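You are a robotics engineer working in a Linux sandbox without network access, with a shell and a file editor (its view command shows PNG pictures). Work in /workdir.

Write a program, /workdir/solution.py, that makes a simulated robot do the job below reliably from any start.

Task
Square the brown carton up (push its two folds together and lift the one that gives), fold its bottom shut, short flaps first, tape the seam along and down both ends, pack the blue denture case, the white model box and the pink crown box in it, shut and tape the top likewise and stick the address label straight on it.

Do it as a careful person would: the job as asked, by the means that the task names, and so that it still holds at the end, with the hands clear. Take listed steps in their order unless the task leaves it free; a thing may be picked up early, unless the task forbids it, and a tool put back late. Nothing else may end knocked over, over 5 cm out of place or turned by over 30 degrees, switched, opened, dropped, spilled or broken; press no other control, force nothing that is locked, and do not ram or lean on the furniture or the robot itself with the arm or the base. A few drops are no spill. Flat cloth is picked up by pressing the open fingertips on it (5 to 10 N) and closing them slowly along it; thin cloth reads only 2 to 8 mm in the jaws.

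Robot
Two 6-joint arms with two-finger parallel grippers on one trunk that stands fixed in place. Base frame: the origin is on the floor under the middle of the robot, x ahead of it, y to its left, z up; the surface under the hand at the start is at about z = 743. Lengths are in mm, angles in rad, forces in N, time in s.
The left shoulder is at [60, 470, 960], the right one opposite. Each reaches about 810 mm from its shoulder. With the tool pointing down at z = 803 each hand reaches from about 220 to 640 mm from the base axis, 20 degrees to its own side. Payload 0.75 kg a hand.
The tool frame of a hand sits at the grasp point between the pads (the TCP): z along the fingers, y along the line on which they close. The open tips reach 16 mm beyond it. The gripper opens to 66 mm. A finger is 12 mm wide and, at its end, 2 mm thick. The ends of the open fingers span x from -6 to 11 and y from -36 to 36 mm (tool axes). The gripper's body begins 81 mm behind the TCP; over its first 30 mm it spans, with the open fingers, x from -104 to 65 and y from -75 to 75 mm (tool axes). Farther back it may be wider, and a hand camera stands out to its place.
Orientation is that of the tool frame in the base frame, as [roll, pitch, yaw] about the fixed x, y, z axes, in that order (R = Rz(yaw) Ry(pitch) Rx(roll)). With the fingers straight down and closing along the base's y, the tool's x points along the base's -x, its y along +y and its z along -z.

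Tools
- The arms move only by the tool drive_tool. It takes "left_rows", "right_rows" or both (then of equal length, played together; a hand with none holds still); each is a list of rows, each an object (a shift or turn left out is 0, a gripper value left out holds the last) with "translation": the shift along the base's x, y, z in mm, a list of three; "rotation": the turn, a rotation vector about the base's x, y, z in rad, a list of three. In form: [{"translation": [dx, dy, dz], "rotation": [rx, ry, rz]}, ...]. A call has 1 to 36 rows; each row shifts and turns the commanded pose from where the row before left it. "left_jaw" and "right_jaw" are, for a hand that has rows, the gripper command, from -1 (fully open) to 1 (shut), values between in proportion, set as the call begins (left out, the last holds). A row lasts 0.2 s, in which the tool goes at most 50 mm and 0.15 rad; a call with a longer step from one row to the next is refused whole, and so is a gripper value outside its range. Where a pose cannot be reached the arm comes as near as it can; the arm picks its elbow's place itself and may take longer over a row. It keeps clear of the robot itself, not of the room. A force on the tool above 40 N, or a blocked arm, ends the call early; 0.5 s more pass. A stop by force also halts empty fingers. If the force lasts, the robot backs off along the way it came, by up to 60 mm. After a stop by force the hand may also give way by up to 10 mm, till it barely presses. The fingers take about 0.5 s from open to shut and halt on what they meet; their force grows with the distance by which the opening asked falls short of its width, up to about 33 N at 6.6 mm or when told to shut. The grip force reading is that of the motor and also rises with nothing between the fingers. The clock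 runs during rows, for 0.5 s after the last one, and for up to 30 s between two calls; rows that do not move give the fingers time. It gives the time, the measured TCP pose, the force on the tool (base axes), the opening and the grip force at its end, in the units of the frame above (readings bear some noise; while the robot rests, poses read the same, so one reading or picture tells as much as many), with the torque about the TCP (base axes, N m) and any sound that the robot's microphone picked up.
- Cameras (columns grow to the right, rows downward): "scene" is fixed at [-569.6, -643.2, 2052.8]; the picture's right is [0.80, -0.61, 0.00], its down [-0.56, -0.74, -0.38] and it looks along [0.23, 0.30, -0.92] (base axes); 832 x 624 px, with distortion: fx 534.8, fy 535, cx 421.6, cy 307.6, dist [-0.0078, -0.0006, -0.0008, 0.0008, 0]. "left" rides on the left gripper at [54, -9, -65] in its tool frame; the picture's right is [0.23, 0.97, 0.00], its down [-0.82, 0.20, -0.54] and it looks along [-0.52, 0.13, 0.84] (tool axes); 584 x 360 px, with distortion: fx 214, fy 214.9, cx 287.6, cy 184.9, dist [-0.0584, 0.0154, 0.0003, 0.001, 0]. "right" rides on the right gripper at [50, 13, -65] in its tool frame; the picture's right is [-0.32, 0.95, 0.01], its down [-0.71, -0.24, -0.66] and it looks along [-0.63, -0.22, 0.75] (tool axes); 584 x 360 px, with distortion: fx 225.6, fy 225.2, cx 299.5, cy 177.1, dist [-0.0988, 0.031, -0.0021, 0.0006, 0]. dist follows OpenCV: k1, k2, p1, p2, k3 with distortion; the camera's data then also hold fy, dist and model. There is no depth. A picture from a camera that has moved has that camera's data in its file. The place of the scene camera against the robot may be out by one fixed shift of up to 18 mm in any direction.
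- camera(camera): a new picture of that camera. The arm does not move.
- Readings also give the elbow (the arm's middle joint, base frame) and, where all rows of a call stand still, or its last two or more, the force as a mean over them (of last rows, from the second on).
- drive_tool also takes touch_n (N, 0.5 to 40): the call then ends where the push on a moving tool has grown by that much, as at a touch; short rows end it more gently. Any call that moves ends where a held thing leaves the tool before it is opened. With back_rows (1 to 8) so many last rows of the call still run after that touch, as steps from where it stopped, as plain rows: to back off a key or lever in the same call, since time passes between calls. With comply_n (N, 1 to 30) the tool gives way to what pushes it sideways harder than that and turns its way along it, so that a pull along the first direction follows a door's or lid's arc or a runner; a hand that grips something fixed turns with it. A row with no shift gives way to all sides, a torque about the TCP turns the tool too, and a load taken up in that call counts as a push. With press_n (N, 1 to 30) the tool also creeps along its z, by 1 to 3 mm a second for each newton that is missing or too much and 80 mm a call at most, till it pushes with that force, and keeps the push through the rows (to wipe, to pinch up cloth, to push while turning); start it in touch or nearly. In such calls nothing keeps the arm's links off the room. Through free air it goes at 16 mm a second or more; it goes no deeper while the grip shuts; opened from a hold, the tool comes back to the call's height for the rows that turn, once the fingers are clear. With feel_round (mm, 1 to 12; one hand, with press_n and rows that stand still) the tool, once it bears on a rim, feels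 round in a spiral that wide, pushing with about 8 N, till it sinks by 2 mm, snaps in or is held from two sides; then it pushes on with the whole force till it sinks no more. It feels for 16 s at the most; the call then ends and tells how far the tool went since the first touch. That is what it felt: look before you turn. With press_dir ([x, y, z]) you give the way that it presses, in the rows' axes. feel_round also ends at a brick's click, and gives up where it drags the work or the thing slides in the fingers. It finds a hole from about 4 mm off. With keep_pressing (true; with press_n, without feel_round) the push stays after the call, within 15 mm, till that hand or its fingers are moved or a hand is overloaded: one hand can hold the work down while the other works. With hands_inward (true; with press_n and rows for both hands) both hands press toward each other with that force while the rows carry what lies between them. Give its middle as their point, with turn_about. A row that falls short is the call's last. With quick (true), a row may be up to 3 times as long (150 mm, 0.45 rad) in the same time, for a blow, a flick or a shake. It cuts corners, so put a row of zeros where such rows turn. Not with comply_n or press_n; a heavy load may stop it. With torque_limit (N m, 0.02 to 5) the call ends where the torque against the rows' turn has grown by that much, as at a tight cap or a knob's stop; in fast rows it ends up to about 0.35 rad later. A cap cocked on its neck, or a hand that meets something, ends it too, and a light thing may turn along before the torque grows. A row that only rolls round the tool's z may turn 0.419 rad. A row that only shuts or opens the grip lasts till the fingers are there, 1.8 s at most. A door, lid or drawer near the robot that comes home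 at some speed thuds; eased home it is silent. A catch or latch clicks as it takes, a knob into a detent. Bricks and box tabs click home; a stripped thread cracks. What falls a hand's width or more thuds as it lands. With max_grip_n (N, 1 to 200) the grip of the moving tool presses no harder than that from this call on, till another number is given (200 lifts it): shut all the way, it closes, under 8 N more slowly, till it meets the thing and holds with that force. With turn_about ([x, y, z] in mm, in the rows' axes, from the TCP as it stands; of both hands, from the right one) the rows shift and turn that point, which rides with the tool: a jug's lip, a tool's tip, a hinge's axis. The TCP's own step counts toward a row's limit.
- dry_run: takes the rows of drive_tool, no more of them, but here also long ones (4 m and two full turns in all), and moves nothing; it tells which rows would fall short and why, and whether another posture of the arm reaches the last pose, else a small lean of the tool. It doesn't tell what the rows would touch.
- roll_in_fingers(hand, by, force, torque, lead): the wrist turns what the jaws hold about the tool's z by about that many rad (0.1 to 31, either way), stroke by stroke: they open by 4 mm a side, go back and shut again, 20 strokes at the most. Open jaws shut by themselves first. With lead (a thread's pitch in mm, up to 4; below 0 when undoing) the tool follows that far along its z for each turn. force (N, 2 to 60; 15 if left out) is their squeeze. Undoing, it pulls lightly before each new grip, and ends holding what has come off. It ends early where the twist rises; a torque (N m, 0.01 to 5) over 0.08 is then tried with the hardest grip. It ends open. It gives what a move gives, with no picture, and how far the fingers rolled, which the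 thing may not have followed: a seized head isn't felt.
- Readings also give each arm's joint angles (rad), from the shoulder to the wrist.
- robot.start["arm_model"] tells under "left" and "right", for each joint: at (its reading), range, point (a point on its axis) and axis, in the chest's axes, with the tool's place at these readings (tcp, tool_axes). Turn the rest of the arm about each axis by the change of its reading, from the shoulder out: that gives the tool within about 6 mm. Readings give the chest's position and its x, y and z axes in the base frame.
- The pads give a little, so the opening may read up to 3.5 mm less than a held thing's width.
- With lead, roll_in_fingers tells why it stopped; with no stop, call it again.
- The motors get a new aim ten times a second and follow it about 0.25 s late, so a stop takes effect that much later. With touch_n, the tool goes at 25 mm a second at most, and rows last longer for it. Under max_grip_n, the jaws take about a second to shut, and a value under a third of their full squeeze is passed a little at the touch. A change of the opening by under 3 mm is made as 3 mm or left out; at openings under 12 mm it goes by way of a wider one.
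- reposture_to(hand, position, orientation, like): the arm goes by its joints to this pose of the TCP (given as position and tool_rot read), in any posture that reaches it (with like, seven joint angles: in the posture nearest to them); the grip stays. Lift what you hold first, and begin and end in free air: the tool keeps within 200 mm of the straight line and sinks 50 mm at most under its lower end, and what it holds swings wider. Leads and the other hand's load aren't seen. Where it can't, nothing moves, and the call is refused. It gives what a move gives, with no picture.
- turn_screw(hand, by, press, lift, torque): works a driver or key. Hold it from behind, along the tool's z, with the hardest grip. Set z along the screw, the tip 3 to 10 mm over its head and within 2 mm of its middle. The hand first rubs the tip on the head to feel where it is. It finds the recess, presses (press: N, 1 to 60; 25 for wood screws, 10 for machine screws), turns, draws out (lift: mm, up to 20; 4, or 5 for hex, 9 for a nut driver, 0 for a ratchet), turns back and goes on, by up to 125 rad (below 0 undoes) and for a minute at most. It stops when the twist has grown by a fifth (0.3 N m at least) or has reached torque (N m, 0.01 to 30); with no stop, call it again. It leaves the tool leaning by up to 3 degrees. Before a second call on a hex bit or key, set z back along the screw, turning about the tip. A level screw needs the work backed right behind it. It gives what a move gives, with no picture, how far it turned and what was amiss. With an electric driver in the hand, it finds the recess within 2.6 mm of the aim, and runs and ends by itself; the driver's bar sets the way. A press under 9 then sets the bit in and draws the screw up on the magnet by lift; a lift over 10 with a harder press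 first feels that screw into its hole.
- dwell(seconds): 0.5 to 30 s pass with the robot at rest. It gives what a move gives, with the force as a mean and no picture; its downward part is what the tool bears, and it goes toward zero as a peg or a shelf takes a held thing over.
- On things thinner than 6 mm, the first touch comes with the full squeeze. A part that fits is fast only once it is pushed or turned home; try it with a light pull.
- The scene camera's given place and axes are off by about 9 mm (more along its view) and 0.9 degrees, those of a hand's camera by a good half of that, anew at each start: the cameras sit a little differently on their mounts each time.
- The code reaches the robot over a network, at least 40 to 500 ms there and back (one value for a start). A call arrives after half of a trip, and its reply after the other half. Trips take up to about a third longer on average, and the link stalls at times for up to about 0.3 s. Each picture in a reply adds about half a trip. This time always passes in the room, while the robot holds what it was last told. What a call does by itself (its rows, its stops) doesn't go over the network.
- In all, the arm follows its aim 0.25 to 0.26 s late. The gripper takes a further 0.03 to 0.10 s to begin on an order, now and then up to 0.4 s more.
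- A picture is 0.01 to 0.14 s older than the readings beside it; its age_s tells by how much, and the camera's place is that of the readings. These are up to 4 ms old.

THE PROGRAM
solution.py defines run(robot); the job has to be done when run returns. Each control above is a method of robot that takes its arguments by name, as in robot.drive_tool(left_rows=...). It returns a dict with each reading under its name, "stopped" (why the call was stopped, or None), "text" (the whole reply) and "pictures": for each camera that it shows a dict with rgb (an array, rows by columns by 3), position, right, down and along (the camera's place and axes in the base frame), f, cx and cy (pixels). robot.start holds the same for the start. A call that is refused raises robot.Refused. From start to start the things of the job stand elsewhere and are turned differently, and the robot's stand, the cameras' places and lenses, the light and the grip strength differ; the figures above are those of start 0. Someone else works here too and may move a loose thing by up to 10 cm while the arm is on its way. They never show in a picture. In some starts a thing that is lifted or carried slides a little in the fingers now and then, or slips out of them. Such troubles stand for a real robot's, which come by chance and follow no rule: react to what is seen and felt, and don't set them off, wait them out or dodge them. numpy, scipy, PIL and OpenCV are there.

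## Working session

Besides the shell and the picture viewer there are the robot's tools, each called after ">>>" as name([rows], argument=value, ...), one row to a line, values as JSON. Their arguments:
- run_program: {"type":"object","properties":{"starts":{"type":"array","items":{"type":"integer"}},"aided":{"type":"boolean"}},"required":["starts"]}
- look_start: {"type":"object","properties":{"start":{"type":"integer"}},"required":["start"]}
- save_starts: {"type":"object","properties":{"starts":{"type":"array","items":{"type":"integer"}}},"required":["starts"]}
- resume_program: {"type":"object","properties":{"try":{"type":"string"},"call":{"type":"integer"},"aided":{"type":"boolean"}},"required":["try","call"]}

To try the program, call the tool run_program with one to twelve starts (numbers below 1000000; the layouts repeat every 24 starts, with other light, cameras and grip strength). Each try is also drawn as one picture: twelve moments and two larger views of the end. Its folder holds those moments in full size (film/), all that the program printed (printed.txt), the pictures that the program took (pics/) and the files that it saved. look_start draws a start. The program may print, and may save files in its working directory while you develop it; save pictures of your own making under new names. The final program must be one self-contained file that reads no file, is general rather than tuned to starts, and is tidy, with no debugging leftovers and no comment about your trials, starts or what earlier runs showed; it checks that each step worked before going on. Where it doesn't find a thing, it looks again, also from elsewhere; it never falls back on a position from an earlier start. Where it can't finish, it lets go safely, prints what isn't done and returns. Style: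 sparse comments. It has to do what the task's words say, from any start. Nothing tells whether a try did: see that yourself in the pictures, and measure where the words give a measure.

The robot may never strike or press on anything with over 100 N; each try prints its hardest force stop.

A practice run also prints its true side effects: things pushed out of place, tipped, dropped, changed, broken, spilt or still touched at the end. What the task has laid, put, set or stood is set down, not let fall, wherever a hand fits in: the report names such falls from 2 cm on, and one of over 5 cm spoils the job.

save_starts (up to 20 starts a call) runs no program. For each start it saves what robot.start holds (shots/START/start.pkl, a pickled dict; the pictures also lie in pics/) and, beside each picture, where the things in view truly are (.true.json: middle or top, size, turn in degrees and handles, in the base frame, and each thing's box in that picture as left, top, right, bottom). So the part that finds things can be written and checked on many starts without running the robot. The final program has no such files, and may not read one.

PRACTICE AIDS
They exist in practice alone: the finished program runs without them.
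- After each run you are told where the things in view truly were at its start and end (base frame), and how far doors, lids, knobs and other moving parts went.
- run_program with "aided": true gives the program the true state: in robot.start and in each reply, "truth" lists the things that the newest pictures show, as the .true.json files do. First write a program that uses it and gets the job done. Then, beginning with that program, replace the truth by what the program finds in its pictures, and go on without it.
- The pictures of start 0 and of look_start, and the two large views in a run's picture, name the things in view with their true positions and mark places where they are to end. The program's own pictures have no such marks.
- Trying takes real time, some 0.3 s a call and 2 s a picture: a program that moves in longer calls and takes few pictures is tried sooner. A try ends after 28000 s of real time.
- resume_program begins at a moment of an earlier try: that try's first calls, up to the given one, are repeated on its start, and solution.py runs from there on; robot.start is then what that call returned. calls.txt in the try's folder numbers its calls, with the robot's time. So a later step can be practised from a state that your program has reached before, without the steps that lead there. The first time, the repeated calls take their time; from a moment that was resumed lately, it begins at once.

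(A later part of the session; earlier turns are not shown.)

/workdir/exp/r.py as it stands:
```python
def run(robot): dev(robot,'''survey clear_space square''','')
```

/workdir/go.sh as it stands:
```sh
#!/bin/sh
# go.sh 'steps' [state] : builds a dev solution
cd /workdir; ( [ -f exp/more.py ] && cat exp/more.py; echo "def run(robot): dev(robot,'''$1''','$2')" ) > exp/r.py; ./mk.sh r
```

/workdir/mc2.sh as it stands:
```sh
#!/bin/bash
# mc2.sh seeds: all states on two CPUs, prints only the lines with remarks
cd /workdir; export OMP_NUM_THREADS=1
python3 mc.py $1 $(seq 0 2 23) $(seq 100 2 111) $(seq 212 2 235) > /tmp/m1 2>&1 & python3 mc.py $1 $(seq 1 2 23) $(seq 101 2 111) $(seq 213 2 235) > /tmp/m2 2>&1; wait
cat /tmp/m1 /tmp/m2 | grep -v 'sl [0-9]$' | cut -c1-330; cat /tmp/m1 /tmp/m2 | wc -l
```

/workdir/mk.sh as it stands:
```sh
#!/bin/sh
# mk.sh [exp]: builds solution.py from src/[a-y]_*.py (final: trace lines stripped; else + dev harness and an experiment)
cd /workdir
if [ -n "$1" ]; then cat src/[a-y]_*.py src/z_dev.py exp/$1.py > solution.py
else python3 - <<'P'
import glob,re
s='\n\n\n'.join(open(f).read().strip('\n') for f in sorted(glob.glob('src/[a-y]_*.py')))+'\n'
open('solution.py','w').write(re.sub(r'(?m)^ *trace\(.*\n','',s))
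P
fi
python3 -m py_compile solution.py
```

```bash
cd /workdir; ./go.sh "$(cat ALL) finish"; tail -2 solution.py; cat exp/more.py 2>/dev/null | head -20; (./mc2.sh 3,4 > /tmp/mc34 2>&1 &) 
```

```text
    return 'true swing %.0f pry %.0f h %s' % (deg(np.arctan2(d[2], -d[0])), deg(np.arcsin(d[1] / norm(d)) - np.arctan2(17, 93)), h.round())
def run(robot): dev(robot,'''survey clear_space square stand_on_top keep_in_reach fold_flaps keep_in_reach tape lay_on_side stand_upright pack keep_in_reach fold_flaps keep_in_reach tape stick_label finish''','')
```

>>> run_program(starts=[224,229,236,237,238,239,240,241,242,243,244,245])

```text
start 224: the program ran to its end; ended at 1562 s after 736 calls; force stops 0; side effects: none; picture: runs/097_start224/film.png
truly, at the start (base frame, mm): brown carton middle [405.0, -24.0, 736.0], turned -99.0 degrees; blue denture case middle [485.0, 178.0, 755.0], turned 63.0 degrees; brown carton inside top [366.0, -18.0, 808.0], turned -99.0 degrees; white model box middle [387.0, 190.0, 758.0], turned 83.0 degrees; pink crown box middle [571.0, -89.0, 747.0], turned -140.0 degrees; address label middle [641.0, 130.0, 810.0], turned -93.0 degrees; brown carton back bottom flap middle [303.0, -149.0, 745.0], turned to 0.0 degrees (shut 90.0, open 0.0); brown carton front bottom flap middle [324.0, -11.0, 736.0], turned to 0.0 degrees (shut 90.0, open 0.0); brown carton left bottom flap middle [333.0, 18.0, 743.0], turned to 0.0 degrees (shut 90.0, open 0.0); brown carton back wall middle [383.0, -162.0, 745.0], turned to 178.0 degrees (shut 90.0, open 0.0); brown carton left wall middle [409.0, 6.0, 743.0], turned to 2.0 degrees (shut 90.0, open 0.0); brown carton back top flap middle [464.0, -174.0, 745.0], turned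 to 0.0 degrees (shut 90.0, open 0.0); brown carton left top flap middle [486.0, -6.0, 743.0], turned to 0.0 degrees (shut 90.0, open 0.0); new pink lower denture middle [558.0, 366.0, 744.0], turned -153.0 degrees; brown carton front top flap middle [485.0, -36.0, 736.0], turned to 0.0 degrees (shut 90.0, open 0.0); label feeder middle [667.0, 128.0, 772.0], turned -93.0 degrees
truly, at the end (base frame, mm): brown carton middle [482.0, -170.0, 808.0], turned -81.0 degrees; blue denture case middle [421.0, -131.0, 773.0], turned -169.0 degrees; white model box middle [433.0, -184.0, 789.0], turned -169.0 degrees; pink crown box middle [408.0, -100.0, 798.0], turned -170.0 degrees; address label middle [641.0, 130.0, 810.0], turned -93.0 degrees; brown carton right top flap middle [419.0, -232.0, 870.0], turned to 85.9 degrees (shut 90.0, open 0.0); brown carton back top flap middle [359.0, -169.0, 878.0], turned to 39.5 degrees (shut 90.0, open 0.0); brown carton right wall middle [426.0, -278.0, 838.0], turned to 89.7 degrees (shut 90.0, open 0.0); brown carton front top flap middle [466.0, -149.0, 884.0], turned to 19.0 degrees (shut 90.0, open 0.0); brown carton left top flap middle [399.0, -107.0, 832.0], turned to 85.3 degrees (shut 90.0, open 0.0); brown carton back wall middle [340.0, -194.0, 808.0], turned to 90.3 degrees (shut 90.0, open 0.0); brown carton right bottom flap middle [423.0, -257.0, 788.0], turned to 89.7 degrees (shut 90.0, open 0.0); brown carton left wall middle [395.0, -86.0, 778.0], turned to 89.7 degrees (shut 90.0, open 0.0); red tape gun middle [413.0, -350.0, 763.0], turned 19.0 degrees; brown carton back bottom flap middle [377.0, -201.0, 765.0], turned to 90.0 degrees (shut 90.0, open 0.0); black brush wheel middle [344.0, -467.0,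 740.0], turned 117.0 degrees
truly, parts that move: brown carton back bottom flap turns from 90 (shut) to 0 (open) degrees: 0 at the start, -0.7 to 90.3 on the way, 90 at the end; brown carton front bottom flap turns from 90 (shut) to 0 (open) degrees: 0 at the start, 0 to 90.3 on the way, 90 at the end; brown carton left bottom flap turns from 90 (shut) to 0 (open) degrees: 0 at the start, 0 to 111.2 on the way, 89.7 at the end; brown carton back wall turns from 90 (shut) to 0 (open) degrees: 178 at the start, 45 to 178 on the way, 90.3 at the end; brown carton left wall turns from 90 (shut) to 0 (open) degrees: 2 at the start, 2 to 135 on the way, 89.7 at the end; brown carton back top flap turns from 90 (shut) to 0 (open) degrees: 0 at the start, -1.3 to 87.2 on the way, 39.5 at the end; brown carton left top flap turns from 90 (shut) to 0 (open) degrees: 0 at the start, 0 to 101.2 on the way, 85.3 at the end; brown carton front top flap turns from 90 (shut) to 0 (open) degrees: 0 at the start, -0.9 to 45.6 on the way, 19 at the end
736 FAILED fold_flaps the carton is not to be seen ['fold_flaps:1710', 'locate_carton:1325', 'locate:1291']

start 229: the program ran to its end; ended at 2011 s after 1026 calls; force stops 0; side effects: none; picture: runs/097_start229/film.png
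truly, at the start (base frame, mm): brown carton middle [396.0, -99.0, 744.0], turned -95.0 degrees; blue denture case middle [324.0, 156.0, 762.0], turned -49.0 degrees; brown carton inside top [356.0, -96.0, 816.0], turned -95.0 degrees; white model box middle [588.0, -5.0, 764.0], turned 161.0 degrees; pink crown box middle [394.0, 100.0, 754.0], turned 79.0 degrees; address label middle [599.0, 110.0, 818.0], turned -95.0 degrees; brown carton left bottom flap middle [321.0, -63.0, 751.0], turned to 0.0 degrees (shut 90.0, open 0.0); brown carton left wall middle [398.0, -69.0, 751.0], turned to 2.0 degrees (shut 90.0, open 0.0); brown carton front bottom flap middle [315.0, -93.0, 744.0], turned to 0.0 degrees (shut 90.0, open 0.0); brown carton back bottom flap middle [303.0, -232.0, 753.0], turned to 0.0 degrees (shut 90.0, open 0.0); brown carton back wall middle [385.0, -239.0, 753.0], turned to 178.0 degrees (shut 90.0, open 0.0); brown carton right bottom flap middle [305.0, -262.0, 747.0], turned to -0.0 degrees (shut 90.0, open 0.0); brown carton left top flap middle [476.0, -75.0, 751.0], turned to 0.0 degrees (shut 90.0, open 0.0); new pink lower denture middle [464.0, 309.0, 753.0], turned -82.0 degrees; brown carton right wall middle [382.0, -269.0, 747.0], turned to 2.0 degrees (shut 90.0, open 0.0); brown carton front top flap middle [477.0, -106.0, 744.0], turned to 0.0 degrees (shut 90.0, open 0.0)
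truly, at the end (base frame, mm): brown carton middle [447.0, -122.0, 790.0], turned -90.0 degrees; address label middle [400.0, -122.0, 837.0], turned -179.0 degrees; blue felt cone middle [257.0, -499.0, 758.0], turned 60.0 degrees; blue upper cast middle [510.0, 475.0, 840.0], turned -89.0 degrees; red tape gun middle [405.0, -448.0, 771.0], turned -20.0 degrees; black brush wheel middle [328.0, -527.0, 748.0], turned 72.0 degrees; pink upper denture middle [504.0, 475.0, 813.0], turned -88.0 degrees; white felt cone middle [292.0, -601.0, 766.0], turned 142.0 degrees; articulator top plate middle [533.0, 476.0, 858.0], turned -88.0 degrees; brass thumb nut middle [565.0, 528.0, 863.0], turned -88.0 degrees; cracked brown lower denture middle [504.0, 475.0, 793.0], turned -88.0 degrees; grey felt cone middle [245.0, -613.0, 762.0], turned 97.0 degrees; brass thumb nut middle [568.0, 425.0, 863.0], turned -88.0 degrees; yellow mop wheel middle [344.0, -619.0, 748.0], turned 97.0 degrees; brown carton right top flap middle [375.0, -189.0, 832.0], turned to 90.0 degrees (shut 90.0, open 0.0); brown carton right wall middle [376.0, -225.0, 790.0], turned to 89.3 degrees (shut 90.0, open 0.0)
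truly, parts that move: brown carton left bottom flap turns from 90 (shut) to 0 (open) degrees: 0 at the start, 0 to 107.3 on the way, 89.7 at the end; brown carton left wall turns from 90 (shut) to 0 (open) degrees: 2 at the start, 2 to 135 on the way, 89.3 at the end; brown carton front bottom flap turns from 90 (shut) to 0 (open) degrees: 0 at the start, 0 to 90.1 on the way, 90 at the end; brown carton back bottom flap turns from 90 (shut) to 0 (open) degrees: 0 at the start, -0.3 to 90.3 on the way, 90 at the end; brown carton back wall turns from 90 (shut) to 0 (open) degrees: 178 at the start, 45 to 178 on the way, 90.7 at the end; brown carton right bottom flap turns from 90 (shut) to 0 (open) degrees: -0 at the start, -0 to 104.5 on the way, 89.7 at the end; brown carton left top flap turns from 90 (shut) to 0 (open) degrees: 0 at the start, 0 to 94.6 on the way, 89.9 at the end; brown carton right wall turns from 90 (shut) to 0 (open) degrees: 2 at the start, 2 to 135 on the way, 89.3 at the end
Setback: a thing has slipped out of the right hand.

start 236: the program ran to its end; ended at 1877 s after 1024 calls; force stops 0; side effects: none; picture: runs/097_start236/film.png
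truly, at the start (base frame, mm): brown carton middle [423.0, -114.0, 745.0], turned -76.0 degrees; blue denture case middle [400.0, 194.0, 763.0], turned -76.0 degrees; brown carton inside top [385.0, -123.0, 817.0], turned -76.0 degrees; white model box middle [302.0, 18.0, 768.0], turned -12.0 degrees; pink crown box middle [417.0, 38.0, 757.0], turned 2.0 degrees; address label middle [548.0, 149.0, 818.0], turned -76.0 degrees; brown carton back bottom flap middle [378.0, -269.0, 754.0], turned to 0.0 degrees (shut 90.0, open 0.0); brown carton back wall middle [457.0, -250.0, 754.0], turned to 178.0 degrees (shut 90.0, open 0.0); brown carton front bottom flap middle [344.0, -133.0, 745.0], turned to 0.0 degrees (shut 90.0, open 0.0); brown carton back top flap middle [536.0, -230.0, 754.0], turned to 0.0 degrees (shut 90.0, open 0.0); brown carton left bottom flap middle [341.0, -103.0, 751.0], turned to 0.0 degrees (shut 90.0, open 0.0); brown carton left wall middle [416.0, -85.0, 751.0], turned to 2.0 degrees (shut 90.0, open 0.0); new pink lower denture middle [356.0, 308.0, 753.0], turned -86.0 degrees; brown carton front top flap middle [502.0, -94.0, 745.0], turned to 0.0 degrees (shut 90.0, open 0.0); brown carton left top flap middle [491.0, -66.0, 751.0], turned to 0.0 degrees (shut 90.0, open 0.0); label feeder middle [574.0, 155.0, 781.0], turned -76.0 degrees
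truly, at the end (base frame, mm): brown carton middle [448.0, -124.0, 791.0], turned -90.0 degrees; address label middle [398.0, -126.0, 838.0], turned 178.0 degrees; brass thumb nut middle [380.0, 517.0, 856.0], turned -67.0 degrees; articulator top plate middle [370.0, 459.0, 852.0], turned -67.0 degrees; articulator frame middle [361.0, 456.0, 802.0], turned -67.0 degrees; blue felt cone middle [423.0, -538.0, 759.0], turned 50.0 degrees; white felt cone middle [421.0, -617.0, 767.0], turned 92.0 degrees; red scrap tray middle [334.0, 649.0, 754.0], turned -115.0 degrees; new pink lower denture middle [356.0, 308.0, 753.0], turned -86.0 degrees; brown carton right top flap middle [375.0, -191.0, 832.0], turned to 89.9 degrees (shut 90.0, open 0.0); brown carton right wall middle [375.0, -226.0, 791.0], turned to 89.0 degrees (shut 90.0, open 0.0); black brush wheel middle [500.0, -553.0, 749.0], turned 95.0 degrees; grey felt cone middle [421.0, -681.0, 763.0], turned 71.0 degrees; articulator leaflet middle [622.0, 555.0, 876.0], turned -76.0 degrees; red tape gun middle [537.0, -436.0, 772.0], turned 17.0 degrees; brown carton back top flap middle [340.0, -126.0, 836.0], turned to 90.3 degrees (shut 90.0, open 0.0)
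truly, parts that move: brown carton back bottom flap turns from 90 (shut) to 0 (open) degrees: 0 at the start, -0.2 to 90.3 on the way, 90 at the end; brown carton back wall turns from 90 (shut) to 0 (open) degrees: 178 at the start, 45 to 178 on the way, 91 at the end; brown carton front bottom flap turns from 90 (shut) to 0 (open) degrees: 0 at the start, -0.1 to 90.3 on the way, 90 at the end; brown carton back top flap turns from 90 (shut) to 0 (open) degrees: 0 at the start, -1.2 to 90.4 on the way, 90.3 at the end; brown carton left bottom flap turns from 90 (shut) to 0 (open) degrees: 0 at the start, 0 to 102.1 on the way, 89.7 at the end; brown carton left wall turns from 90 (shut) to 0 (open) degrees: 2 at the start, 2 to 135 on the way, 89 at the end; brown carton front top flap turns from 90 (shut) to 0 (open) degrees: 0 at the start, -0.7 to 90.3 on the way, 90.3 at the end; brown carton left top flap turns from 90 (shut) to 0 (open) degrees: 0 at the start, 0 to 101.8 on the way, 89.9 at the end

start 237: the program ran to its end; ended at 1816 s after 931 calls; force stops 0; side effects: none; picture: runs/097_start237/film.png
truly, at the start (base frame, mm): brown carton middle [381.0, 22.0, 742.0], turned -83.0 degrees; blue denture case middle [352.0, 198.0, 758.0], turned -76.0 degrees; brown carton inside top [341.0, 17.0, 813.0], turned -83.0 degrees; white model box middle [481.0, 266.0, 762.0], turned -61.0 degrees; pink crown box middle [438.0, 197.0, 752.0], turned -176.0 degrees; address label middle [633.0, 148.0, 815.0], turned -113.0 degrees; brass thumb nut middle [532.0, 488.0, 854.0], turned -147.0 degrees; brown carton back wall middle [397.0, -117.0, 751.0], turned to 178.0 degrees (shut 90.0, open 0.0); brown carton back bottom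 flap middle [317.0, -126.0, 751.0], turned to 0.0 degrees (shut 90.0, open 0.0); brown carton front bottom flap middle [300.0, 12.0, 742.0], turned to 0.0 degrees (shut 90.0, open 0.0); brown carton left wall middle [377.0, 52.0, 748.0], turned to 2.0 degrees (shut 90.0, open 0.0); brown carton left bottom flap middle [300.0, 43.0, 748.0], turned to 0.0 degrees (shut 90.0, open 0.0); articulator top plate middle [556.0, 542.0, 850.0], turned -147.0 degrees; brown carton back top flap middle [478.0, -107.0, 751.0], turned to 0.0 degrees (shut 90.0, open 0.0); brown carton front top flap middle [461.0, 32.0, 742.0], turned to 0.0 degrees (shut 90.0, open 0.0); brown carton left top flap middle [454.0, 61.0, 748.0], turned to 0.0 degrees (shut 90.0, open 0.0)
truly, at the end (base frame, mm): brown carton middle [473.0, -90.0, 787.0], turned -87.0 degrees; address label middle [426.0, -96.0, 835.0], turned -175.0 degrees; white felt cone middle [350.0, -504.0, 765.0], turned 89.0 degrees; brass thumb nut middle [532.0, 488.0, 854.0], turned -147.0 degrees; blue felt cone middle [369.0, -422.0, 757.0], turned 116.0 degrees; grey felt cone middle [319.0, -582.0, 761.0], turned 103.0 degrees; yellow mop wheel middle [425.0, -552.0, 746.0], turned 101.0 degrees; black brush wheel middle [444.0, -460.0, 746.0], turned 136.0 degrees; articulator top plate middle [556.0, 542.0, 850.0], turned -147.0 degrees; blue upper cast middle [544.0, 560.0, 832.0], turned -147.0 degrees; pink upper denture middle [541.0, 564.0, 807.0], turned -147.0 degrees; cracked brown lower denture middle [541.0, 564.0, 788.0], turned -147.0 degrees; brass thumb nut middle [614.0, 541.0, 854.0], turned -147.0 degrees; new pink lower denture middle [522.0, 413.0, 750.0], turned -145.0 degrees; red tape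 gun middle [466.0, -299.0, 769.0], turned -2.0 degrees; orange towel middle [470.0, -684.0, 761.0], its own corners [[428.0, -629.0, 790.0], [378.0, -707.0, 759.0], [580.0, -788.0, 772.0], [622.0, -634.0, 788.0]], 38% lying open
truly, parts that move: brown carton back wall turns from 90 (shut) to 0 (open) degrees: 178 at the start, 45 to 178 on the way, 90.6 at the end; brown carton back bottom flap turns from 90 (shut) to 0 (open) degrees: 0 at the start, -0.5 to 90.3 on the way, 90 at the end; brown carton front bottom flap turns from 90 (shut) to 0 (open) degrees: 0 at the start, 0 to 90.3 on the way, 90 at the end; brown carton left wall turns from 90 (shut) to 0 (open) degrees: 2 at the start, 2 to 135 on the way, 89.4 at the end; brown carton left bottom flap turns from 90 (shut) to 0 (open) degrees: 0 at the start, 0 to 103.6 on the way, 89.7 at the end; brown carton back top flap turns from 90 (shut) to 0 (open) degrees: 0 at the start, -2.1 to 90.3 on the way, 90.3 at the end; brown carton front top flap turns from 90 (shut) to 0 (open) degrees: 0 at the start, -1.1 to 90.3 on the way, 90.3 at the end; brown carton left top flap turns from 90 (shut) to 0 (open) degrees: 0 at the start, 0 to 106 on the way, 90 at the end
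Setback: the blue denture case is not where it was.

start 238: the program ran to its end; ended at 1773 s after 908 calls; force stops 0; side effects: none; picture: runs/097_start238/film.png
truly, at the start (base frame, mm): brown carton middle [425.0, 26.0, 732.0], turned -72.0 degrees; blue denture case middle [333.0, 254.0, 749.0], turned -98.0 degrees; brown carton inside top [387.0, 14.0, 804.0], turned -72.0 degrees; white model box middle [421.0, 238.0, 752.0], turned 172.0 degrees; pink crown box middle [562.0, 271.0, 742.0], turned 80.0 degrees; address label middle [691.0, 229.0, 805.0], turned -100.0 degrees; brown carton left bottom flap middle [342.0, 31.0, 738.0], turned to 0.0 degrees (shut 90.0, open 0.0); brown carton front bottom flap middle [347.0, 1.0, 732.0], turned to 0.0 degrees (shut 90.0, open 0.0); brown carton left wall middle [415.0, 55.0, 738.0], turned to 2.0 degrees (shut 90.0, open 0.0); brown carton back bottom flap middle [391.0, -132.0, 741.0], turned to 0.0 degrees (shut 90.0, open 0.0); brown carton back wall middle [468.0, -107.0, 741.0], turned to 178.0 degrees (shut 90.0, open 0.0); brown carton left top flap middle [489.0, 79.0, 738.0], turned to 0.0 degrees (shut 90.0, open 0.0); brown carton front top flap middle [502.0, 51.0, 732.0], turned to 0.0 degrees (shut 90.0, open 0.0); new pink lower denture middle [504.0, 436.0, 741.0], turned -91.0 degrees; brown carton back top flap middle [545.0, -82.0, 741.0], turned to 0.0 degrees (shut 90.0, open 0.0); brass thumb nut middle [565.0, 537.0, 856.0], turned -107.0 degrees
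truly, at the end (base frame, mm): brown carton middle [451.0, -101.0, 777.0], turned -90.0 degrees; address label middle [399.0, -103.0, 825.0], turned 179.0 degrees; white felt cone middle [310.0, -473.0, 754.0], turned 83.0 degrees; grey felt cone middle [297.0, -525.0, 750.0], turned 135.0 degrees; blue felt cone middle [341.0, -405.0, 746.0], turned 101.0 degrees; brass thumb nut middle [565.0, 537.0, 856.0], turned -107.0 degrees; yellow mop wheel middle [423.0, -495.0, 736.0], turned 62.0 degrees; blue upper cast middle [524.0, 606.0, 832.0], turned -107.0 degrees; black brush wheel middle [415.0, -424.0, 736.0], turned 88.0 degrees; articulator top plate middle [546.0, 599.0, 851.0], turned -107.0 degrees; cracked brown lower denture middle [518.0, 607.0, 783.0], turned -107.0 degrees; orange towel middle [435.0, -654.0, 752.0], its own corners [[363.0, -613.0, 754.0], [308.0, -687.0, 775.0], [537.0, -741.0, 771.0], [579.0, -569.0, 776.0]], 37% lying open; new pink lower denture middle [504.0, 436.0, 741.0], turned -91.0 degrees; steel tray middle [439.0, -652.0, 741.0], turned -92.0 degrees; red tape gun middle [439.0, -295.0, 759.0], turned 16.0 degrees; brown carton right top flap middle [379.0, -168.0, 819.0], turned to 90.0 degrees (shut 90.0, open 0.0)
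truly, parts that move: brown carton left bottom flap turns from 90 (shut) to 0 (open) degrees: 0 at the start, 0 to 116.3 on the way, 89.7 at the end; brown carton front bottom flap turns from 90 (shut) to 0 (open) degrees: 0 at the start, -0.9 to 90.3 on the way, 90 at the end; brown carton left wall turns from 90 (shut) to 0 (open) degrees: 2 at the start, 2 to 135 on the way, 89.5 at the end; brown carton back bottom flap turns from 90 (shut) to 0 (open) degrees: 0 at the start, 0 to 90.3 on the way, 90 at the end; brown carton back wall turns from 90 (shut) to 0 (open) degrees: 178 at the start, 45 to 178 on the way, 90.5 at the end; brown carton left top flap turns from 90 (shut) to 0 (open) degrees: 0 at the start, 0 to 106.4 on the way, 90 at the end; brown carton front top flap turns from 90 (shut) to 0 (open) degrees: 0 at the start, -0.3 to 90.3 on the way, 90.3 at the end; brown carton back top flap turns from 90 (shut) to 0 (open) degrees: 0 at the start, -1.9 to 90.4 on the way, 90.3 at the end

start 239: the program ran to its end; ended at 2316 s after 1186 calls; force stops 0; side effects: none; picture: runs/097_start239/film.png
truly, at the start (base frame, mm): brown carton middle [443.0, -69.0, 736.0], turned -93.0 degrees; blue denture case middle [424.0, 166.0, 755.0], turned 91.0 degrees; brown carton inside top [403.0, -67.0, 808.0], turned -93.0 degrees; white model box middle [335.0, 161.0, 757.0], turned -89.0 degrees; pink crown box middle [551.0, 151.0, 747.0], turned -74.0 degrees; address label middle [633.0, 153.0, 810.0], turned -87.0 degrees; brown carton left bottom flap middle [367.0, -35.0, 743.0], turned to 0.0 degrees (shut 90.0, open 0.0); brown carton front bottom flap middle [362.0, -64.0, 736.0], turned to 0.0 degrees (shut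 90.0, open 0.0); brown carton back bottom flap middle [353.0, -204.0, 745.0], turned to 0.0 degrees (shut 90.0, open 0.0); brass thumb nut middle [536.0, 462.0, 849.0], turned -86.0 degrees; brown carton left wall middle [445.0, -39.0, 743.0], turned to 2.0 degrees (shut 90.0, open 0.0); brown carton back wall middle [435.0, -209.0, 745.0], turned to 178.0 degrees (shut 90.0, open 0.0); new pink lower denture middle [464.0, 367.0, 744.0], turned -130.0 degrees; blue upper cast middle [479.0, 507.0, 827.0], turned -86.0 degrees; articulator top plate middle [500.0, 509.0, 845.0], turned -86.0 degrees; brown carton left top flap middle [522.0, -44.0, 743.0], turned to 0.0 degrees (shut 90.0, open 0.0)
truly, at the end (base frame, mm): brown carton middle [478.0, -150.0, 782.0], turned -93.0 degrees; address label middle [429.0, -147.0, 830.0], turned 177.0 degrees; blue upper cast middle [479.0, 507.0, 827.0], turned -86.0 degrees; articulator top plate middle [500.0, 509.0, 845.0], turned -86.0 degrees; pink upper denture middle [473.0, 507.0, 801.0], turned -86.0 degrees; brass thumb nut middle [536.0, 462.0, 849.0], turned -86.0 degrees; cracked brown lower denture middle [473.0, 507.0, 783.0], turned -86.0 degrees; blue felt cone middle [405.0, -466.0, 750.0], turned 149.0 degrees; white felt cone middle [434.0, -534.0, 758.0], turned 151.0 degrees; articulator frame middle [490.0, 508.0, 794.0], turned -86.0 degrees; new pink lower denture middle [464.0, 367.0, 744.0], turned -130.0 degrees; brown carton right top flap middle [402.0, -212.0, 824.0], turned to 89.9 degrees (shut 90.0, open 0.0); black brush wheel middle [494.0, -514.0, 740.0], turned 110.0 degrees; brown carton right wall middle [400.0, -248.0, 782.0], turned to 89.4 degrees (shut 90.0, open 0.0); grey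 felt cone middle [481.0, -614.0, 754.0], turned 77.0 degrees; yellow mop wheel middle [527.0, -592.0, 740.0], turned 101.0 degrees
truly, parts that move: brown carton left bottom flap turns from 90 (shut) to 0 (open) degrees: 0 at the start, 0 to 105.3 on the way, 89.7 at the end; brown carton front bottom flap turns from 90 (shut) to 0 (open) degrees: 0 at the start, 0 to 90.3 on the way, 90 at the end; brown carton back bottom flap turns from 90 (shut) to 0 (open) degrees: 0 at the start, 0 to 90.3 on the way, 90 at the end; brown carton left wall turns from 90 (shut) to 0 (open) degrees: 2 at the start, 2 to 135 on the way, 89.4 at the end; brown carton back wall turns from 90 (shut) to 0 (open) degrees: 178 at the start, 45 to 178 on the way, 90.6 at the end; brown carton left top flap turns from 90 (shut) to 0 (open) degrees: 0 at the start, 0 to 103 on the way, 89.9 at the end; brown carton front top flap turns from 90 (shut) to 0 (open) degrees: 0 at the start, -0.3 to 90.4 on the way, 90.3 at the end; brown carton back top flap turns from 90 (shut) to 0 (open) degrees: 0 at the start, -1.4 to 90.3 on the way, 90.2 at the end
Setback: the tape does not take.

start 240: the program ran to its end; ended at 2151 s after 1047 calls; force stops 0; side effects: none; picture: runs/097_start240/film.png
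truly, at the start (base frame, mm): brown carton middle [358.0, -178.0, 745.0], turned -73.0 degrees; blue denture case middle [456.0, 15.0, 762.0], turned -166.0 degrees; brown carton inside top [320.0, -190.0, 817.0], turned -73.0 degrees; white model box middle [444.0, 138.0, 767.0], turned 128.0 degrees; pink crown box middle [596.0, -65.0, 756.0], turned -136.0 degrees; address label middle [598.0, 67.0, 819.0], turned -82.0 degrees; brown carton left wall middle [349.0, -149.0, 751.0], turned to 2.0 degrees (shut 90.0, open 0.0); brown carton back wall middle [400.0, -312.0, 754.0], turned to 178.0 degrees (shut 90.0, open 0.0); brown carton left bottom flap middle [275.0, -172.0, 751.0], turned to 0.0 degrees (shut 90.0, open 0.0); brown carton front bottom flap middle [281.0, -202.0, 745.0], turned to 0.0 degrees (shut 90.0, open 0.0); brown carton back bottom flap middle [322.0, -336.0, 754.0], turned to 0.0 degrees (shut 90.0, open 0.0); brown carton left top flap middle [423.0, -126.0, 751.0], turned to 0.0 degrees (shut 90.0, open 0.0); brown carton front top flap middle [436.0, -154.0, 745.0], turned to 0.0 degrees (shut 90.0, open 0.0); brown carton back top flap middle [477.0, -288.0, 754.0], turned to 0.0 degrees (shut 90.0, open 0.0); new pink lower denture middle [413.0, 259.0, 753.0], turned -132.0 degrees; red tape gun middle [528.0, -452.0, 772.0], turned 18.0 degrees
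truly, at the end (base frame, mm): brown carton middle [453.0, -124.0, 791.0], turned -89.0 degrees; address label middle [404.0, -126.0, 838.0], turned -179.0 degrees; blue upper cast middle [443.0, 430.0, 836.0], turned -91.0 degrees; articulator top plate middle [464.0, 429.0, 854.0], turned -91.0 degrees; pink upper denture middle [438.0, 429.0, 811.0], turned -91.0 degrees; cracked brown lower denture middle [438.0, 429.0, 792.0], turned -91.0 degrees; blue felt cone middle [315.0, -619.0, 760.0], turned 55.0 degrees; black brush wheel middle [373.0, -594.0, 749.0], turned 143.0 degrees; articulator frame middle [454.0, 429.0, 803.0], turned -91.0 degrees; white felt cone middle [373.0, -662.0, 767.0], turned 87.0 degrees; grey felt cone middle [335.0, -707.0, 763.0], turned 102.0 degrees; brown carton right top flap middle [381.0, -192.0, 833.0], turned to 90.0 degrees (shut 90.0, open 0.0); brown carton right wall middle [382.0, -228.0, 791.0], turned to 89.3 degrees (shut 90.0, open 0.0); red tape gun middle [525.0, -457.0, 772.0], turned 18.0 degrees; red scrap tray middle [474.0, 631.0, 754.0], turned -41.0 degrees; new pink lower denture middle [413.0, 259.0, 753.0], turned -132.0 degrees
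truly, parts that move: brown carton left wall turns from 90 (shut) to 0 (open) degrees: 2 at the start, 2 to 135 on the way, 89.3 at the end; brown carton back wall turns from 90 (shut) to 0 (open) degrees: 178 at the start, 45 to 178 on the way, 90.7 at the end; brown carton left bottom flap turns from 90 (shut) to 0 (open) degrees: 0 at the start, 0 to 103.9 on the way, 89.7 at the end; brown carton front bottom flap turns from 90 (shut) to 0 (open) degrees: 0 at the start, 0 to 90.4 on the way, 90 at the end; brown carton back bottom flap turns from 90 (shut) to 0 (open) degrees: 0 at the start, -0.7 to 90.3 on the way, 90 at the end; brown carton left top flap turns from 90 (shut) to 0 (open) degrees: 0 at the start, 0 to 103.3 on the way, 90 at the end; brown carton front top flap turns from 90 (shut) to 0 (open) degrees: 0 at the start, -3.6 to 90.3 on the way, 90.3 at the end; brown carton back top flap turns from 90 (shut) to 0 (open) degrees: 0 at the start, -2.1 to 90.3 on the way, 90.3 at the end

start 241: the program ran to its end; ended at 2116 s after 1058 calls; force stops 0; side effects: none; picture: runs/097_start241/film.png
truly, at the start (base frame, mm): brown carton middle [405.0, -149.0, 746.0], turned -49.0 degrees; blue denture case middle [324.0, 67.0, 764.0], turned -82.0 degrees; brown carton inside top [375.0, -175.0, 818.0], turned -49.0 degrees; white model box middle [480.0, 21.0, 767.0], turned 13.0 degrees; pink crown box middle [402.0, 121.0, 756.0], turned 167.0 degrees; address label middle [619.0, 74.0, 819.0], turned -82.0 degrees; red scrap tray middle [508.0, 661.0, 755.0], turned -107.0 degrees; blue upper cast middle [442.0, 438.0, 843.0], turned -122.0 degrees; pink upper denture middle [436.0, 441.0, 816.0], turned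 -122.0 degrees; brass thumb nut middle [518.0, 452.0, 867.0], turned -122.0 degrees; cracked brown lower denture middle [436.0, 441.0, 796.0], turned -122.0 degrees; articulator top plate middle [461.0, 425.0, 863.0], turned -122.0 degrees; brown carton left bottom flap middle [327.0, -177.0, 752.0], turned to 0.0 degrees (shut 90.0, open 0.0); articulator frame middle [452.0, 431.0, 808.0], turned -122.0 degrees; brown carton front bottom flap middle [344.0, -202.0, 746.0], turned to 0.0 degrees (shut 90.0, open 0.0); brown carton left wall middle [386.0, -126.0, 752.0], turned to 2.0 degrees (shut 90.0, open 0.0)
truly, at the end (base frame, mm): brown carton middle [449.0, -131.0, 792.0], turned -92.0 degrees; address label middle [397.0, -132.0, 839.0], turned -180.0 degrees; blue upper cast middle [442.0, 438.0, 843.0], turned -122.0 degrees; articulator top plate middle [461.0, 425.0, 863.0], turned -122.0 degrees; brass thumb nut middle [463.0, 362.0, 867.0], turned -122.0 degrees; pink upper denture middle [436.0, 441.0, 816.0], turned -122.0 degrees; brass thumb nut middle [518.0, 452.0, 867.0], turned -122.0 degrees; cracked brown lower denture middle [436.0, 441.0, 796.0], turned -122.0 degrees; articulator frame middle [452.0, 431.0, 808.0], turned -122.0 degrees; blue felt cone middle [348.0, -636.0, 761.0], turned 93.0 degrees; black brush wheel middle [407.0, -592.0, 750.0], turned 76.0 degrees; white felt cone middle [295.0, -663.0, 768.0], turned 92.0 degrees; brown carton right top flap middle [375.0, -196.0, 834.0], turned to 89.9 degrees (shut 90.0, open 0.0); brown carton right wall middle [374.0, -232.0, 792.0], turned to 89.2 degrees (shut 90.0, open 0.0); red tape gun middle [509.0, -465.0, 773.0], turned 10.0 degrees; grey felt cone middle [331.0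, -701.0, 765.0], turned 91.0 degrees
truly, parts that move: brown carton left bottom flap turns from 90 (shut) to 0 (open) degrees: 0 at the start, 0 to 100.4 on the way, 89.7 at the end; brown carton front bottom flap turns from 90 (shut) to 0 (open) degrees: 0 at the start, 0 to 90.3 on the way, 90 at the end; brown carton left wall turns from 90 (shut) to 0 (open) degrees: 2 at the start, 2 to 135 on the way, 89.2 at the end; brown carton back bottom flap turns from 90 (shut) to 0 (open) degrees: 0 at the start, -0.2 to 90.4 on the way, 90 at the end; brown carton left top flap turns from 90 (shut) to 0 (open) degrees: 0 at the start, 0 to 98.5 on the way, 89.9 at the end; brown carton front top flap turns from 90 (shut) to 0 (open) degrees: 0 at the start, -1.4 to 90.4 on the way, 90.3 at the end; brown carton back top flap turns from 90 (shut) to 0 (open) degrees: 0 at the start, -1.6 to 90.3 on the way, 90.2 at the end; brown carton back wall turns from 90 (shut) to 0 (open) degrees: 178 at the start, 45 to 178 on the way, 90.8 at the end

start 242: the program ran to its end; ended at 1903 s after 1002 calls; force stops 0; side effects: none; picture: runs/097_start242/film.png
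truly, at the start (base frame, mm): brown carton middle [392.0, 21.0, 734.0], turned -68.0 degrees; blue denture case middle [333.0, 179.0, 753.0], turned -154.0 degrees; brown carton inside top [355.0, 6.0, 806.0], turned -68.0 degrees; white model box middle [402.0, 317.0, 754.0], turned 158.0 degrees; pink crown box middle [442.0, 241.0, 744.0], turned 8.0 degrees; address label middle [517.0, 247.0, 807.0], turned -84.0 degrees; brass thumb nut middle [447.0, 530.0, 849.0], turned -109.0 degrees; new pink lower denture middle [398.0, 425.0, 742.0], turned -61.0 degrees; brown carton back bottom flap middle [370.0, -139.0, 743.0], turned to 0.0 degrees (shut 90.0, open 0.0); brown carton front bottom flap middle [317.0, -10.0, 734.0], turned to 0.0 degrees (shut 90.0, open 0.0); brown carton left bottom flap middle [309.0, 19.0, 740.0], turned to 0.0 degrees (shut 90.0, open 0.0); brown carton back wall middle [445.0, -108.0, 743.0], turned to 178.0 degrees (shut 90.0, open 0.0); brown carton right bottom flap middle [385.0, -166.0, 736.0], turned to -0.0 degrees (shut 90.0, open 0.0); brown carton left wall middle [381.0, 49.0, 740.0], turned to 2.0 degrees (shut 90.0, open 0.0); label feeder middle [543.0, 250.0, 770.0], turned -84.0 degrees; brown carton right wall middle [457.0, -136.0, 736.0], turned to 2.0 degrees (shut 90.0, open 0.0)
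truly, at the end (base frame, mm): brown carton middle [467.0, -126.0, 780.0], turned -89.0 degrees; address label middle [419.0, -130.0, 827.0], turned -180.0 degrees; articulator top plate middle [431.0, 588.0, 844.0], turned -109.0 degrees; brass thumb nut middle [479.0, 625.0, 849.0], turned -109.0 degrees; white felt cone middle [390.0, -539.0, 756.0], turned 62.0 degrees; blue felt cone middle [401.0, -398.0, 748.0], turned 97.0 degrees; grey felt cone middle [402.0, -598.0, 752.0], turned 86.0 degrees; black brush wheel middle [430.0, -470.0, 738.0], turned 118.0 degrees; articulator frame middle [422.0, 592.0, 793.0], turned -109.0 degrees; brown carton right top flap middle [396.0, -194.0, 821.0], turned to 90.0 degrees (shut 90.0, open 0.0); brown carton right wall middle [397.0, -230.0, 780.0], turned to 89.1 degrees (shut 90.0, open 0.0); yellow mop wheel middle [526.0, -531.0, 738.0], turned 129.0 degrees; brown carton back top flap middle [360.0, -129.0, 825.0], turned to 90.3 degrees (shut 90.0, open 0.0); orange towel middle [567.0, -648.0, 753.0], its own corners [[470.0, -604.0, 785.0], [473.0, -693.0, 758.0], [697.0, -732.0, 766.0], [682.0, -558.0, 786.0]], 37% lying open; label feeder middle [543.0, 250.0, 770.0], turned -84.0 degrees; brown carton front top flap middle [432.0, -126.0, 825.0], turned to 90.3 degrees (shut 90.0, open 0.0)
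truly, parts that move: brown carton back bottom flap turns from 90 (shut) to 0 (open) degrees: 0 at the start, -0.4 to 90.3 on the way, 90 at the end; brown carton front bottom flap turns from 90 (shut) to 0 (open) degrees: 0 at the start, -0.1 to 90.3 on the way, 90 at the end; brown carton left bottom flap turns from 90 (shut) to 0 (open) degrees: 0 at the start, 0 to 103.6 on the way, 89.7 at the end; brown carton back wall turns from 90 (shut) to 0 (open) degrees: 178 at the start, 45 to 178 on the way, 90.9 at the end; brown carton right bottom flap turns from 90 (shut) to 0 (open) degrees: -0 at the start, -0 to 104.6 on the way, 89.7 at the end; brown carton left wall turns from 90 (shut) to 0 (open) degrees: 2 at the start, 2 to 135 on the way, 89.1 at the end; brown carton right wall turns from 90 (shut) to 0 (open) degrees: 2 at the start, 2 to 135 on the way, 89.1 at the end; brown carton left top flap turns from 90 (shut) to 0 (open) degrees: 0 at the start, 0 to 102.7 on the way, 90 at the end
Setback: the blue denture case is not where it was.

start 243: the program ran to its end; ended at 2395 s after 1188 calls; force stops 0; side effects: none; picture: runs/097_start243/film.png
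truly, at the start (base frame, mm): brown carton middle [384.0, -32.0, 743.0], turned -72.0 degrees; blue denture case middle [373.0, 136.0, 761.0], turned 132.0 degrees; brown carton inside top [347.0, -44.0, 815.0], turned -72.0 degrees; white model box middle [559.0, 181.0, 765.0], turned -59.0 degrees; pink crown box middle [458.0, 172.0, 754.0], turned 147.0 degrees; address label middle [696.0, 163.0, 816.0], turned -87.0 degrees; brown carton left bottom flap middle [301.0, -28.0, 749.0], turned to 0.0 degrees (shut 90.0, open 0.0); brown carton front bottom flap middle [307.0, -58.0, 743.0], turned to 0.0 degrees (shut 90.0, open 0.0); brown carton left top flap middle [448.0, 21.0, 749.0], turned to 0.0 degrees (shut 90.0, open 0.0); brown carton left wall middle [375.0, -3.0, 749.0], turned to 2.0 degrees (shut 90.0, open 0.0); brown carton back bottom flap middle [351.0, -190.0, 752.0], turned to 0.0 degrees (shut 90.0, open 0.0); brown carton front top flap middle [461.0, -6.0, 743.0], turned to 0.0 degrees (shut 90.0, open 0.0); brown carton back wall middle [428.0, -165.0, 752.0], turned to 178.0 degrees (shut 90.0, open 0.0); new pink lower denture middle [524.0, 392.0, 751.0], turned -110.0 degrees; brown carton back top flap middle [506.0, -139.0, 752.0], turned to 0.0 degrees (shut 90.0, open 0.0); brass thumb nut middle [623.0, 477.0, 855.0], turned -90.0 degrees
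truly, at the end (base frame, mm): brown carton middle [451.0, -135.0, 788.0], turned -92.0 degrees; address label middle [401.0, -134.0, 836.0], turned 178.0 degrees; white felt cone middle [271.0, -507.0, 764.0], turned 79.0 degrees; blue felt cone middle [282.0, -459.0, 757.0], turned 75.0 degrees; black brush wheel middle [335.0, -494.0, 747.0], turned 99.0 degrees; grey felt cone middle [259.0, -577.0, 761.0], turned 109.0 degrees; yellow mop wheel middle [373.0, -563.0, 747.0], turned 106.0 degrees; red tape gun middle [447.0, -365.0, 770.0], turned 14.0 degrees; blue upper cast middle [570.0, 527.0, 833.0], turned -91.0 degrees; brown carton right top flap middle [376.0, -199.0, 830.0], turned to 90.0 degrees (shut 90.0, open 0.0); brown carton right wall middle [374.0, -235.0, 789.0], turned to 89.1 degrees (shut 90.0, open 0.0); pink upper denture middle [564.0, 527.0, 808.0], turned -90.0 degrees; articulator top plate middle [591.0, 526.0, 851.0], turned -90.0 degrees; cracked brown lower denture middle [564.0, 527.0, 790.0], turned -90.0 degrees; brass thumb nut middle [623.0, 477.0, 855.0], turned -90.0 degrees; orange towel middle [396.0, -703.0, 762.0], its own corners [[364.0, -622.0, 783.0], [294.0, -723.0, 766.0], [507.0, -807.0, 769.0], [521.0, -649.0, 748.0]], 36% lying open
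truly, parts that move: brown carton left bottom flap turns from 90 (shut) to 0 (open) degrees: 0 at the start, 0 to 102.1 on the way, 89.7 at the end; brown carton front bottom flap turns from 90 (shut) to 0 (open) degrees: 0 at the start, -0.4 to 90.3 on the way, 90 at the end; brown carton left top flap turns from 90 (shut) to 0 (open) degrees: 0 at the start, 0 to 101.6 on the way, 90 at the end; brown carton left wall turns from 90 (shut) to 0 (open) degrees: 2 at the start, 2 to 135 on the way, 89.1 at the end; brown carton back bottom flap turns from 90 (shut) to 0 (open) degrees: 0 at the start, -0.8 to 90.3 on the way, 90 at the end; brown carton front top flap turns from 90 (shut) to 0 (open) degrees: 0 at the start, -0.8 to 90.4 on the way, 90.3 at the end; brown carton back wall turns from 90 (shut) to 0 (open) degrees: 178 at the start, 45 to 178 on the way, 90.9 at the end; brown carton back top flap turns from 90 (shut) to 0 (open) degrees: 0 at the start, -1.1 to 90.3 on the way, 90.3 at the end

start 244: the program ran to its end; ended at 1985 s after 1082 calls; force stops 0; side effects: none; picture: runs/097_start244/film.png
truly, at the start (base frame, mm): brown carton middle [492.0, -49.0, 743.0], turned -86.0 degrees; blue denture case middle [521.0, 254.0, 760.0], turned -46.0 degrees; brown carton inside top [452.0, -52.0, 815.0], turned -86.0 degrees; white model box middle [466.0, 149.0, 764.0], turned 103.0 degrees; pink crown box middle [558.0, 80.0, 754.0], turned -131.0 degrees; address label middle [661.0, 187.0, 817.0], turned -86.0 degrees; brown carton left bottom flap middle [412.0, -25.0, 750.0], turned to 0.0 degrees (shut 90.0, open 0.0); brown carton front bottom flap middle [410.0, -55.0, 743.0], turned to 0.0 degrees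 (shut 90.0, open 0.0); brown carton back bottom flap middle [420.0, -194.0, 752.0], turned to 0.0 degrees (shut 90.0, open 0.0); brown carton left wall middle [490.0, -19.0, 750.0], turned to 2.0 degrees (shut 90.0, open 0.0); new pink lower denture middle [516.0, 360.0, 752.0], turned -41.0 degrees; brown carton right bottom flap middle [426.0, -224.0, 746.0], turned to -0.0 degrees (shut 90.0, open 0.0); brown carton back wall middle [501.0, -189.0, 752.0], turned to 178.0 degrees (shut 90.0, open 0.0); brown carton right wall middle [503.0, -219.0, 746.0], turned to 2.0 degrees (shut 90.0, open 0.0); brown carton left top flap middle [567.0, -14.0, 750.0], turned to 0.0 degrees (shut 90.0, open 0.0); brown carton front top flap middle [573.0, -44.0, 743.0], turned to 0.0 degrees (shut 90.0, open 0.0)
truly, at the end (base frame, mm): brown carton middle [488.0, -133.0, 789.0], turned -90.0 degrees; address label middle [436.0, -136.0, 836.0], turned 180.0 degrees; brass thumb nut middle [524.0, 586.0, 865.0], turned -40.0 degrees; white felt cone middle [398.0, -549.0, 765.0], turned 38.0 degrees; blue felt cone middle [417.0, -496.0, 758.0], turned 94.0 degrees; articulator top plate middle [541.0, 525.0, 861.0], turned -40.0 degrees; cracked brown lower denture middle [523.0, 503.0, 794.0], turned -40.0 degrees; grey felt cone middle [417.0, -614.0, 762.0], turned 104.0 degrees; articulator frame middle [534.0, 517.0, 806.0], turned -40.0 degrees; yellow mop wheel middle [475.0, -603.0, 747.0], turned 66.0 degrees; brown carton right top flap middle [416.0, -200.0, 831.0], turned to 90.0 degrees (shut 90.0, open 0.0); brown carton right wall middle [416.0, -235.0, 789.0], turned to 89.4 degrees (shut 90.0, open 0.0); black brush wheel middle [522.0, -540.0, 747.0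], turned 49.0 degrees; new pink lower denture middle [516.0, 360.0, 752.0], turned -41.0 degrees; red tape gun middle [544.0, -383.0, 771.0], turned 20.0 degrees; brown carton back top flap middle [380.0, -134.0, 835.0], turned to 90.2 degrees (shut 90.0, open 0.0)
truly, parts that move: brown carton left bottom flap turns from 90 (shut) to 0 (open) degrees: 0 at the start, 0 to 100.7 on the way, 89.7 at the end; brown carton front bottom flap turns from 90 (shut) to 0 (open) degrees: 0 at the start, 0 to 90.3 on the way, 90 at the end; brown carton back bottom flap turns from 90 (shut) to 0 (open) degrees: 0 at the start, 0 to 90.4 on the way, 90 at the end; brown carton left wall turns from 90 (shut) to 0 (open) degrees: 2 at the start, 2 to 135 on the way, 89.4 at the end; brown carton right bottom flap turns from 90 (shut) to 0 (open) degrees: -0 at the start, -0 to 106.2 on the way, 89.7 at the end; brown carton back wall turns from 90 (shut) to 0 (open) degrees: 178 at the start, 45 to 178 on the way, 90.6 at the end; brown carton right wall turns from 90 (shut) to 0 (open) degrees: 2 at the start, 2 to 135 on the way, 89.4 at the end; brown carton left top flap turns from 90 (shut) to 0 (open) degrees: 0 at the start, 0 to 100.7 on the way, 89.9 at the end
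Setback: a thing has slipped out of the right hand.

start 245: the program ran to its end; ended at 2432 s after 1166 calls; force stops 0; side effects: none; picture: runs/097_start245/film.png
truly, at the start (base frame, mm): brown carton middle [443.0, -34.0, 748.0], turned -87.0 degrees; blue denture case middle [515.0, 136.0, 766.0], turned -106.0 degrees; brown carton inside top [403.0, -36.0, 819.0], turned -87.0 degrees; white model box middle [395.0, 172.0, 771.0], turned -88.0 degrees; pink crown box middle [593.0, 104.0, 759.0], turned -155.0 degrees; address label middle [688.0, 146.0, 821.0], turned -74.0 degrees; brown carton back bottom flap middle [368.0, -178.0, 757.0], turned to 0.0 degrees (shut 90.0, open 0.0); brown carton right bottom flap middle [374.0, -208.0, 750.0], turned to -0.0 degrees (shut 90.0, open 0.0); brown carton back wall middle [450.0, -174.0, 757.0], turned to 178.0 degrees (shut 90.0, open 0.0); brown carton front bottom flap middle [362.0, -38.0, 748.0], turned to 0.0 degrees (shut 90.0, open 0.0); brown carton back top flap middle [531.0, -170.0, 757.0], turned to 0.0 degrees (shut 90.0, open 0.0); brown carton left bottom flap middle [364.0, -8.0, 754.0], turned to 0.0 degrees (shut 90.0, open 0.0); brown carton left wall middle [441.0, -4.0, 754.0], turned to 2.0 degrees (shut 90.0, open 0.0); brown carton front top flap middle [524.0, -30.0, 748.0], turned to 0.0 degrees (shut 90.0, open 0.0); brown carton left top flap middle [519.0, 0.0, 754.0], turned to 0.0 degrees (shut 90.0, open 0.0); red tape gun middle [566.0, -338.0, 775.0], turned 15.0 degrees
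truly, at the end (base frame, mm): brown carton middle [505.0, -114.0, 793.0], turned -85.0 degrees; address label middle [458.0, -123.0, 841.0], turned -174.0 degrees; white felt cone middle [403.0, -551.0, 770.0], turned 63.0 degrees; blue felt cone middle [457.0, -442.0, 762.0], turned 84.0 degrees; grey felt cone middle [470.0, -561.0, 766.0], turned 51.0 degrees; black brush wheel middle [523.0, -480.0, 752.0], turned 114.0 degrees; yellow mop wheel middle [525.0, -552.0, 752.0], turned 99.0 degrees; brown carton right top flap middle [439.0, -187.0, 835.0], turned to 90.0 degrees (shut 90.0, open 0.0); brown carton right wall middle [443.0, -223.0, 793.0], turned to 89.0 degrees (shut 90.0, open 0.0); new pink lower denture middle [555.0, 370.0, 756.0], turned -56.0 degrees; brown carton back top flap middle [398.0, -126.0, 839.0], turned to 90.3 degrees (shut 90.0, open 0.0); articulator frame middle [601.0, 537.0, 805.0], turned -104.0 degrees; red tape gun middle [562.0, -337.0, 775.0], turned 15.0 degrees; orange towel middle [540.0, -714.0, 767.0], its own corners [[466.0, -673.0, 769.0], [416.0, -753.0, 789.0], [642.0, -797.0, 771.0], [676.0, -620.0, 782.0]], 36% lying open; brown carton back wall middle [362.0, -129.0, 793.0], turned to 91.0 degrees (shut 90.0, open 0.0)
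truly, parts that move: brown carton back bottom flap turns from 90 (shut) to 0 (open) degrees: 0 at the start, -0.1 to 90.4 on the way, 90 at the end; brown carton right bottom flap turns from 90 (shut) to 0 (open) degrees: -0 at the start, -0 to 104.1 on the way, 89.7 at the end; brown carton back wall turns from 90 (shut) to 0 (open) degrees: 178 at the start, 45 to 178 on the way, 91 at the end; brown carton front bottom flap turns from 90 (shut) to 0 (open) degrees: 0 at the start, -0.1 to 90.3 on the way, 90 at the end; brown carton back top flap turns from 90 (shut) to 0 (open) degrees: 0 at the start, -2.3 to 90.3 on the way, 90.3 at the end; brown carton left bottom flap turns from 90 (shut) to 0 (open) degrees: 0 at the start, 0 to 109.5 on the way, 89.7 at the end; brown carton left wall turns from 90 (shut) to 0 (open) degrees: 2 at the start, 2 to 135 on the way, 89 at the end; brown carton front top flap turns from 90 (shut) to 0 (open) degrees: 0 at the start, -0.6 to 90.4 on the way, 90.3 at the end
Setback: a thing has slipped out of the right hand.
Setback: the white model box is not to be seen in the carton.
Setback: the pink crown box is not to be seen in the carton.
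```

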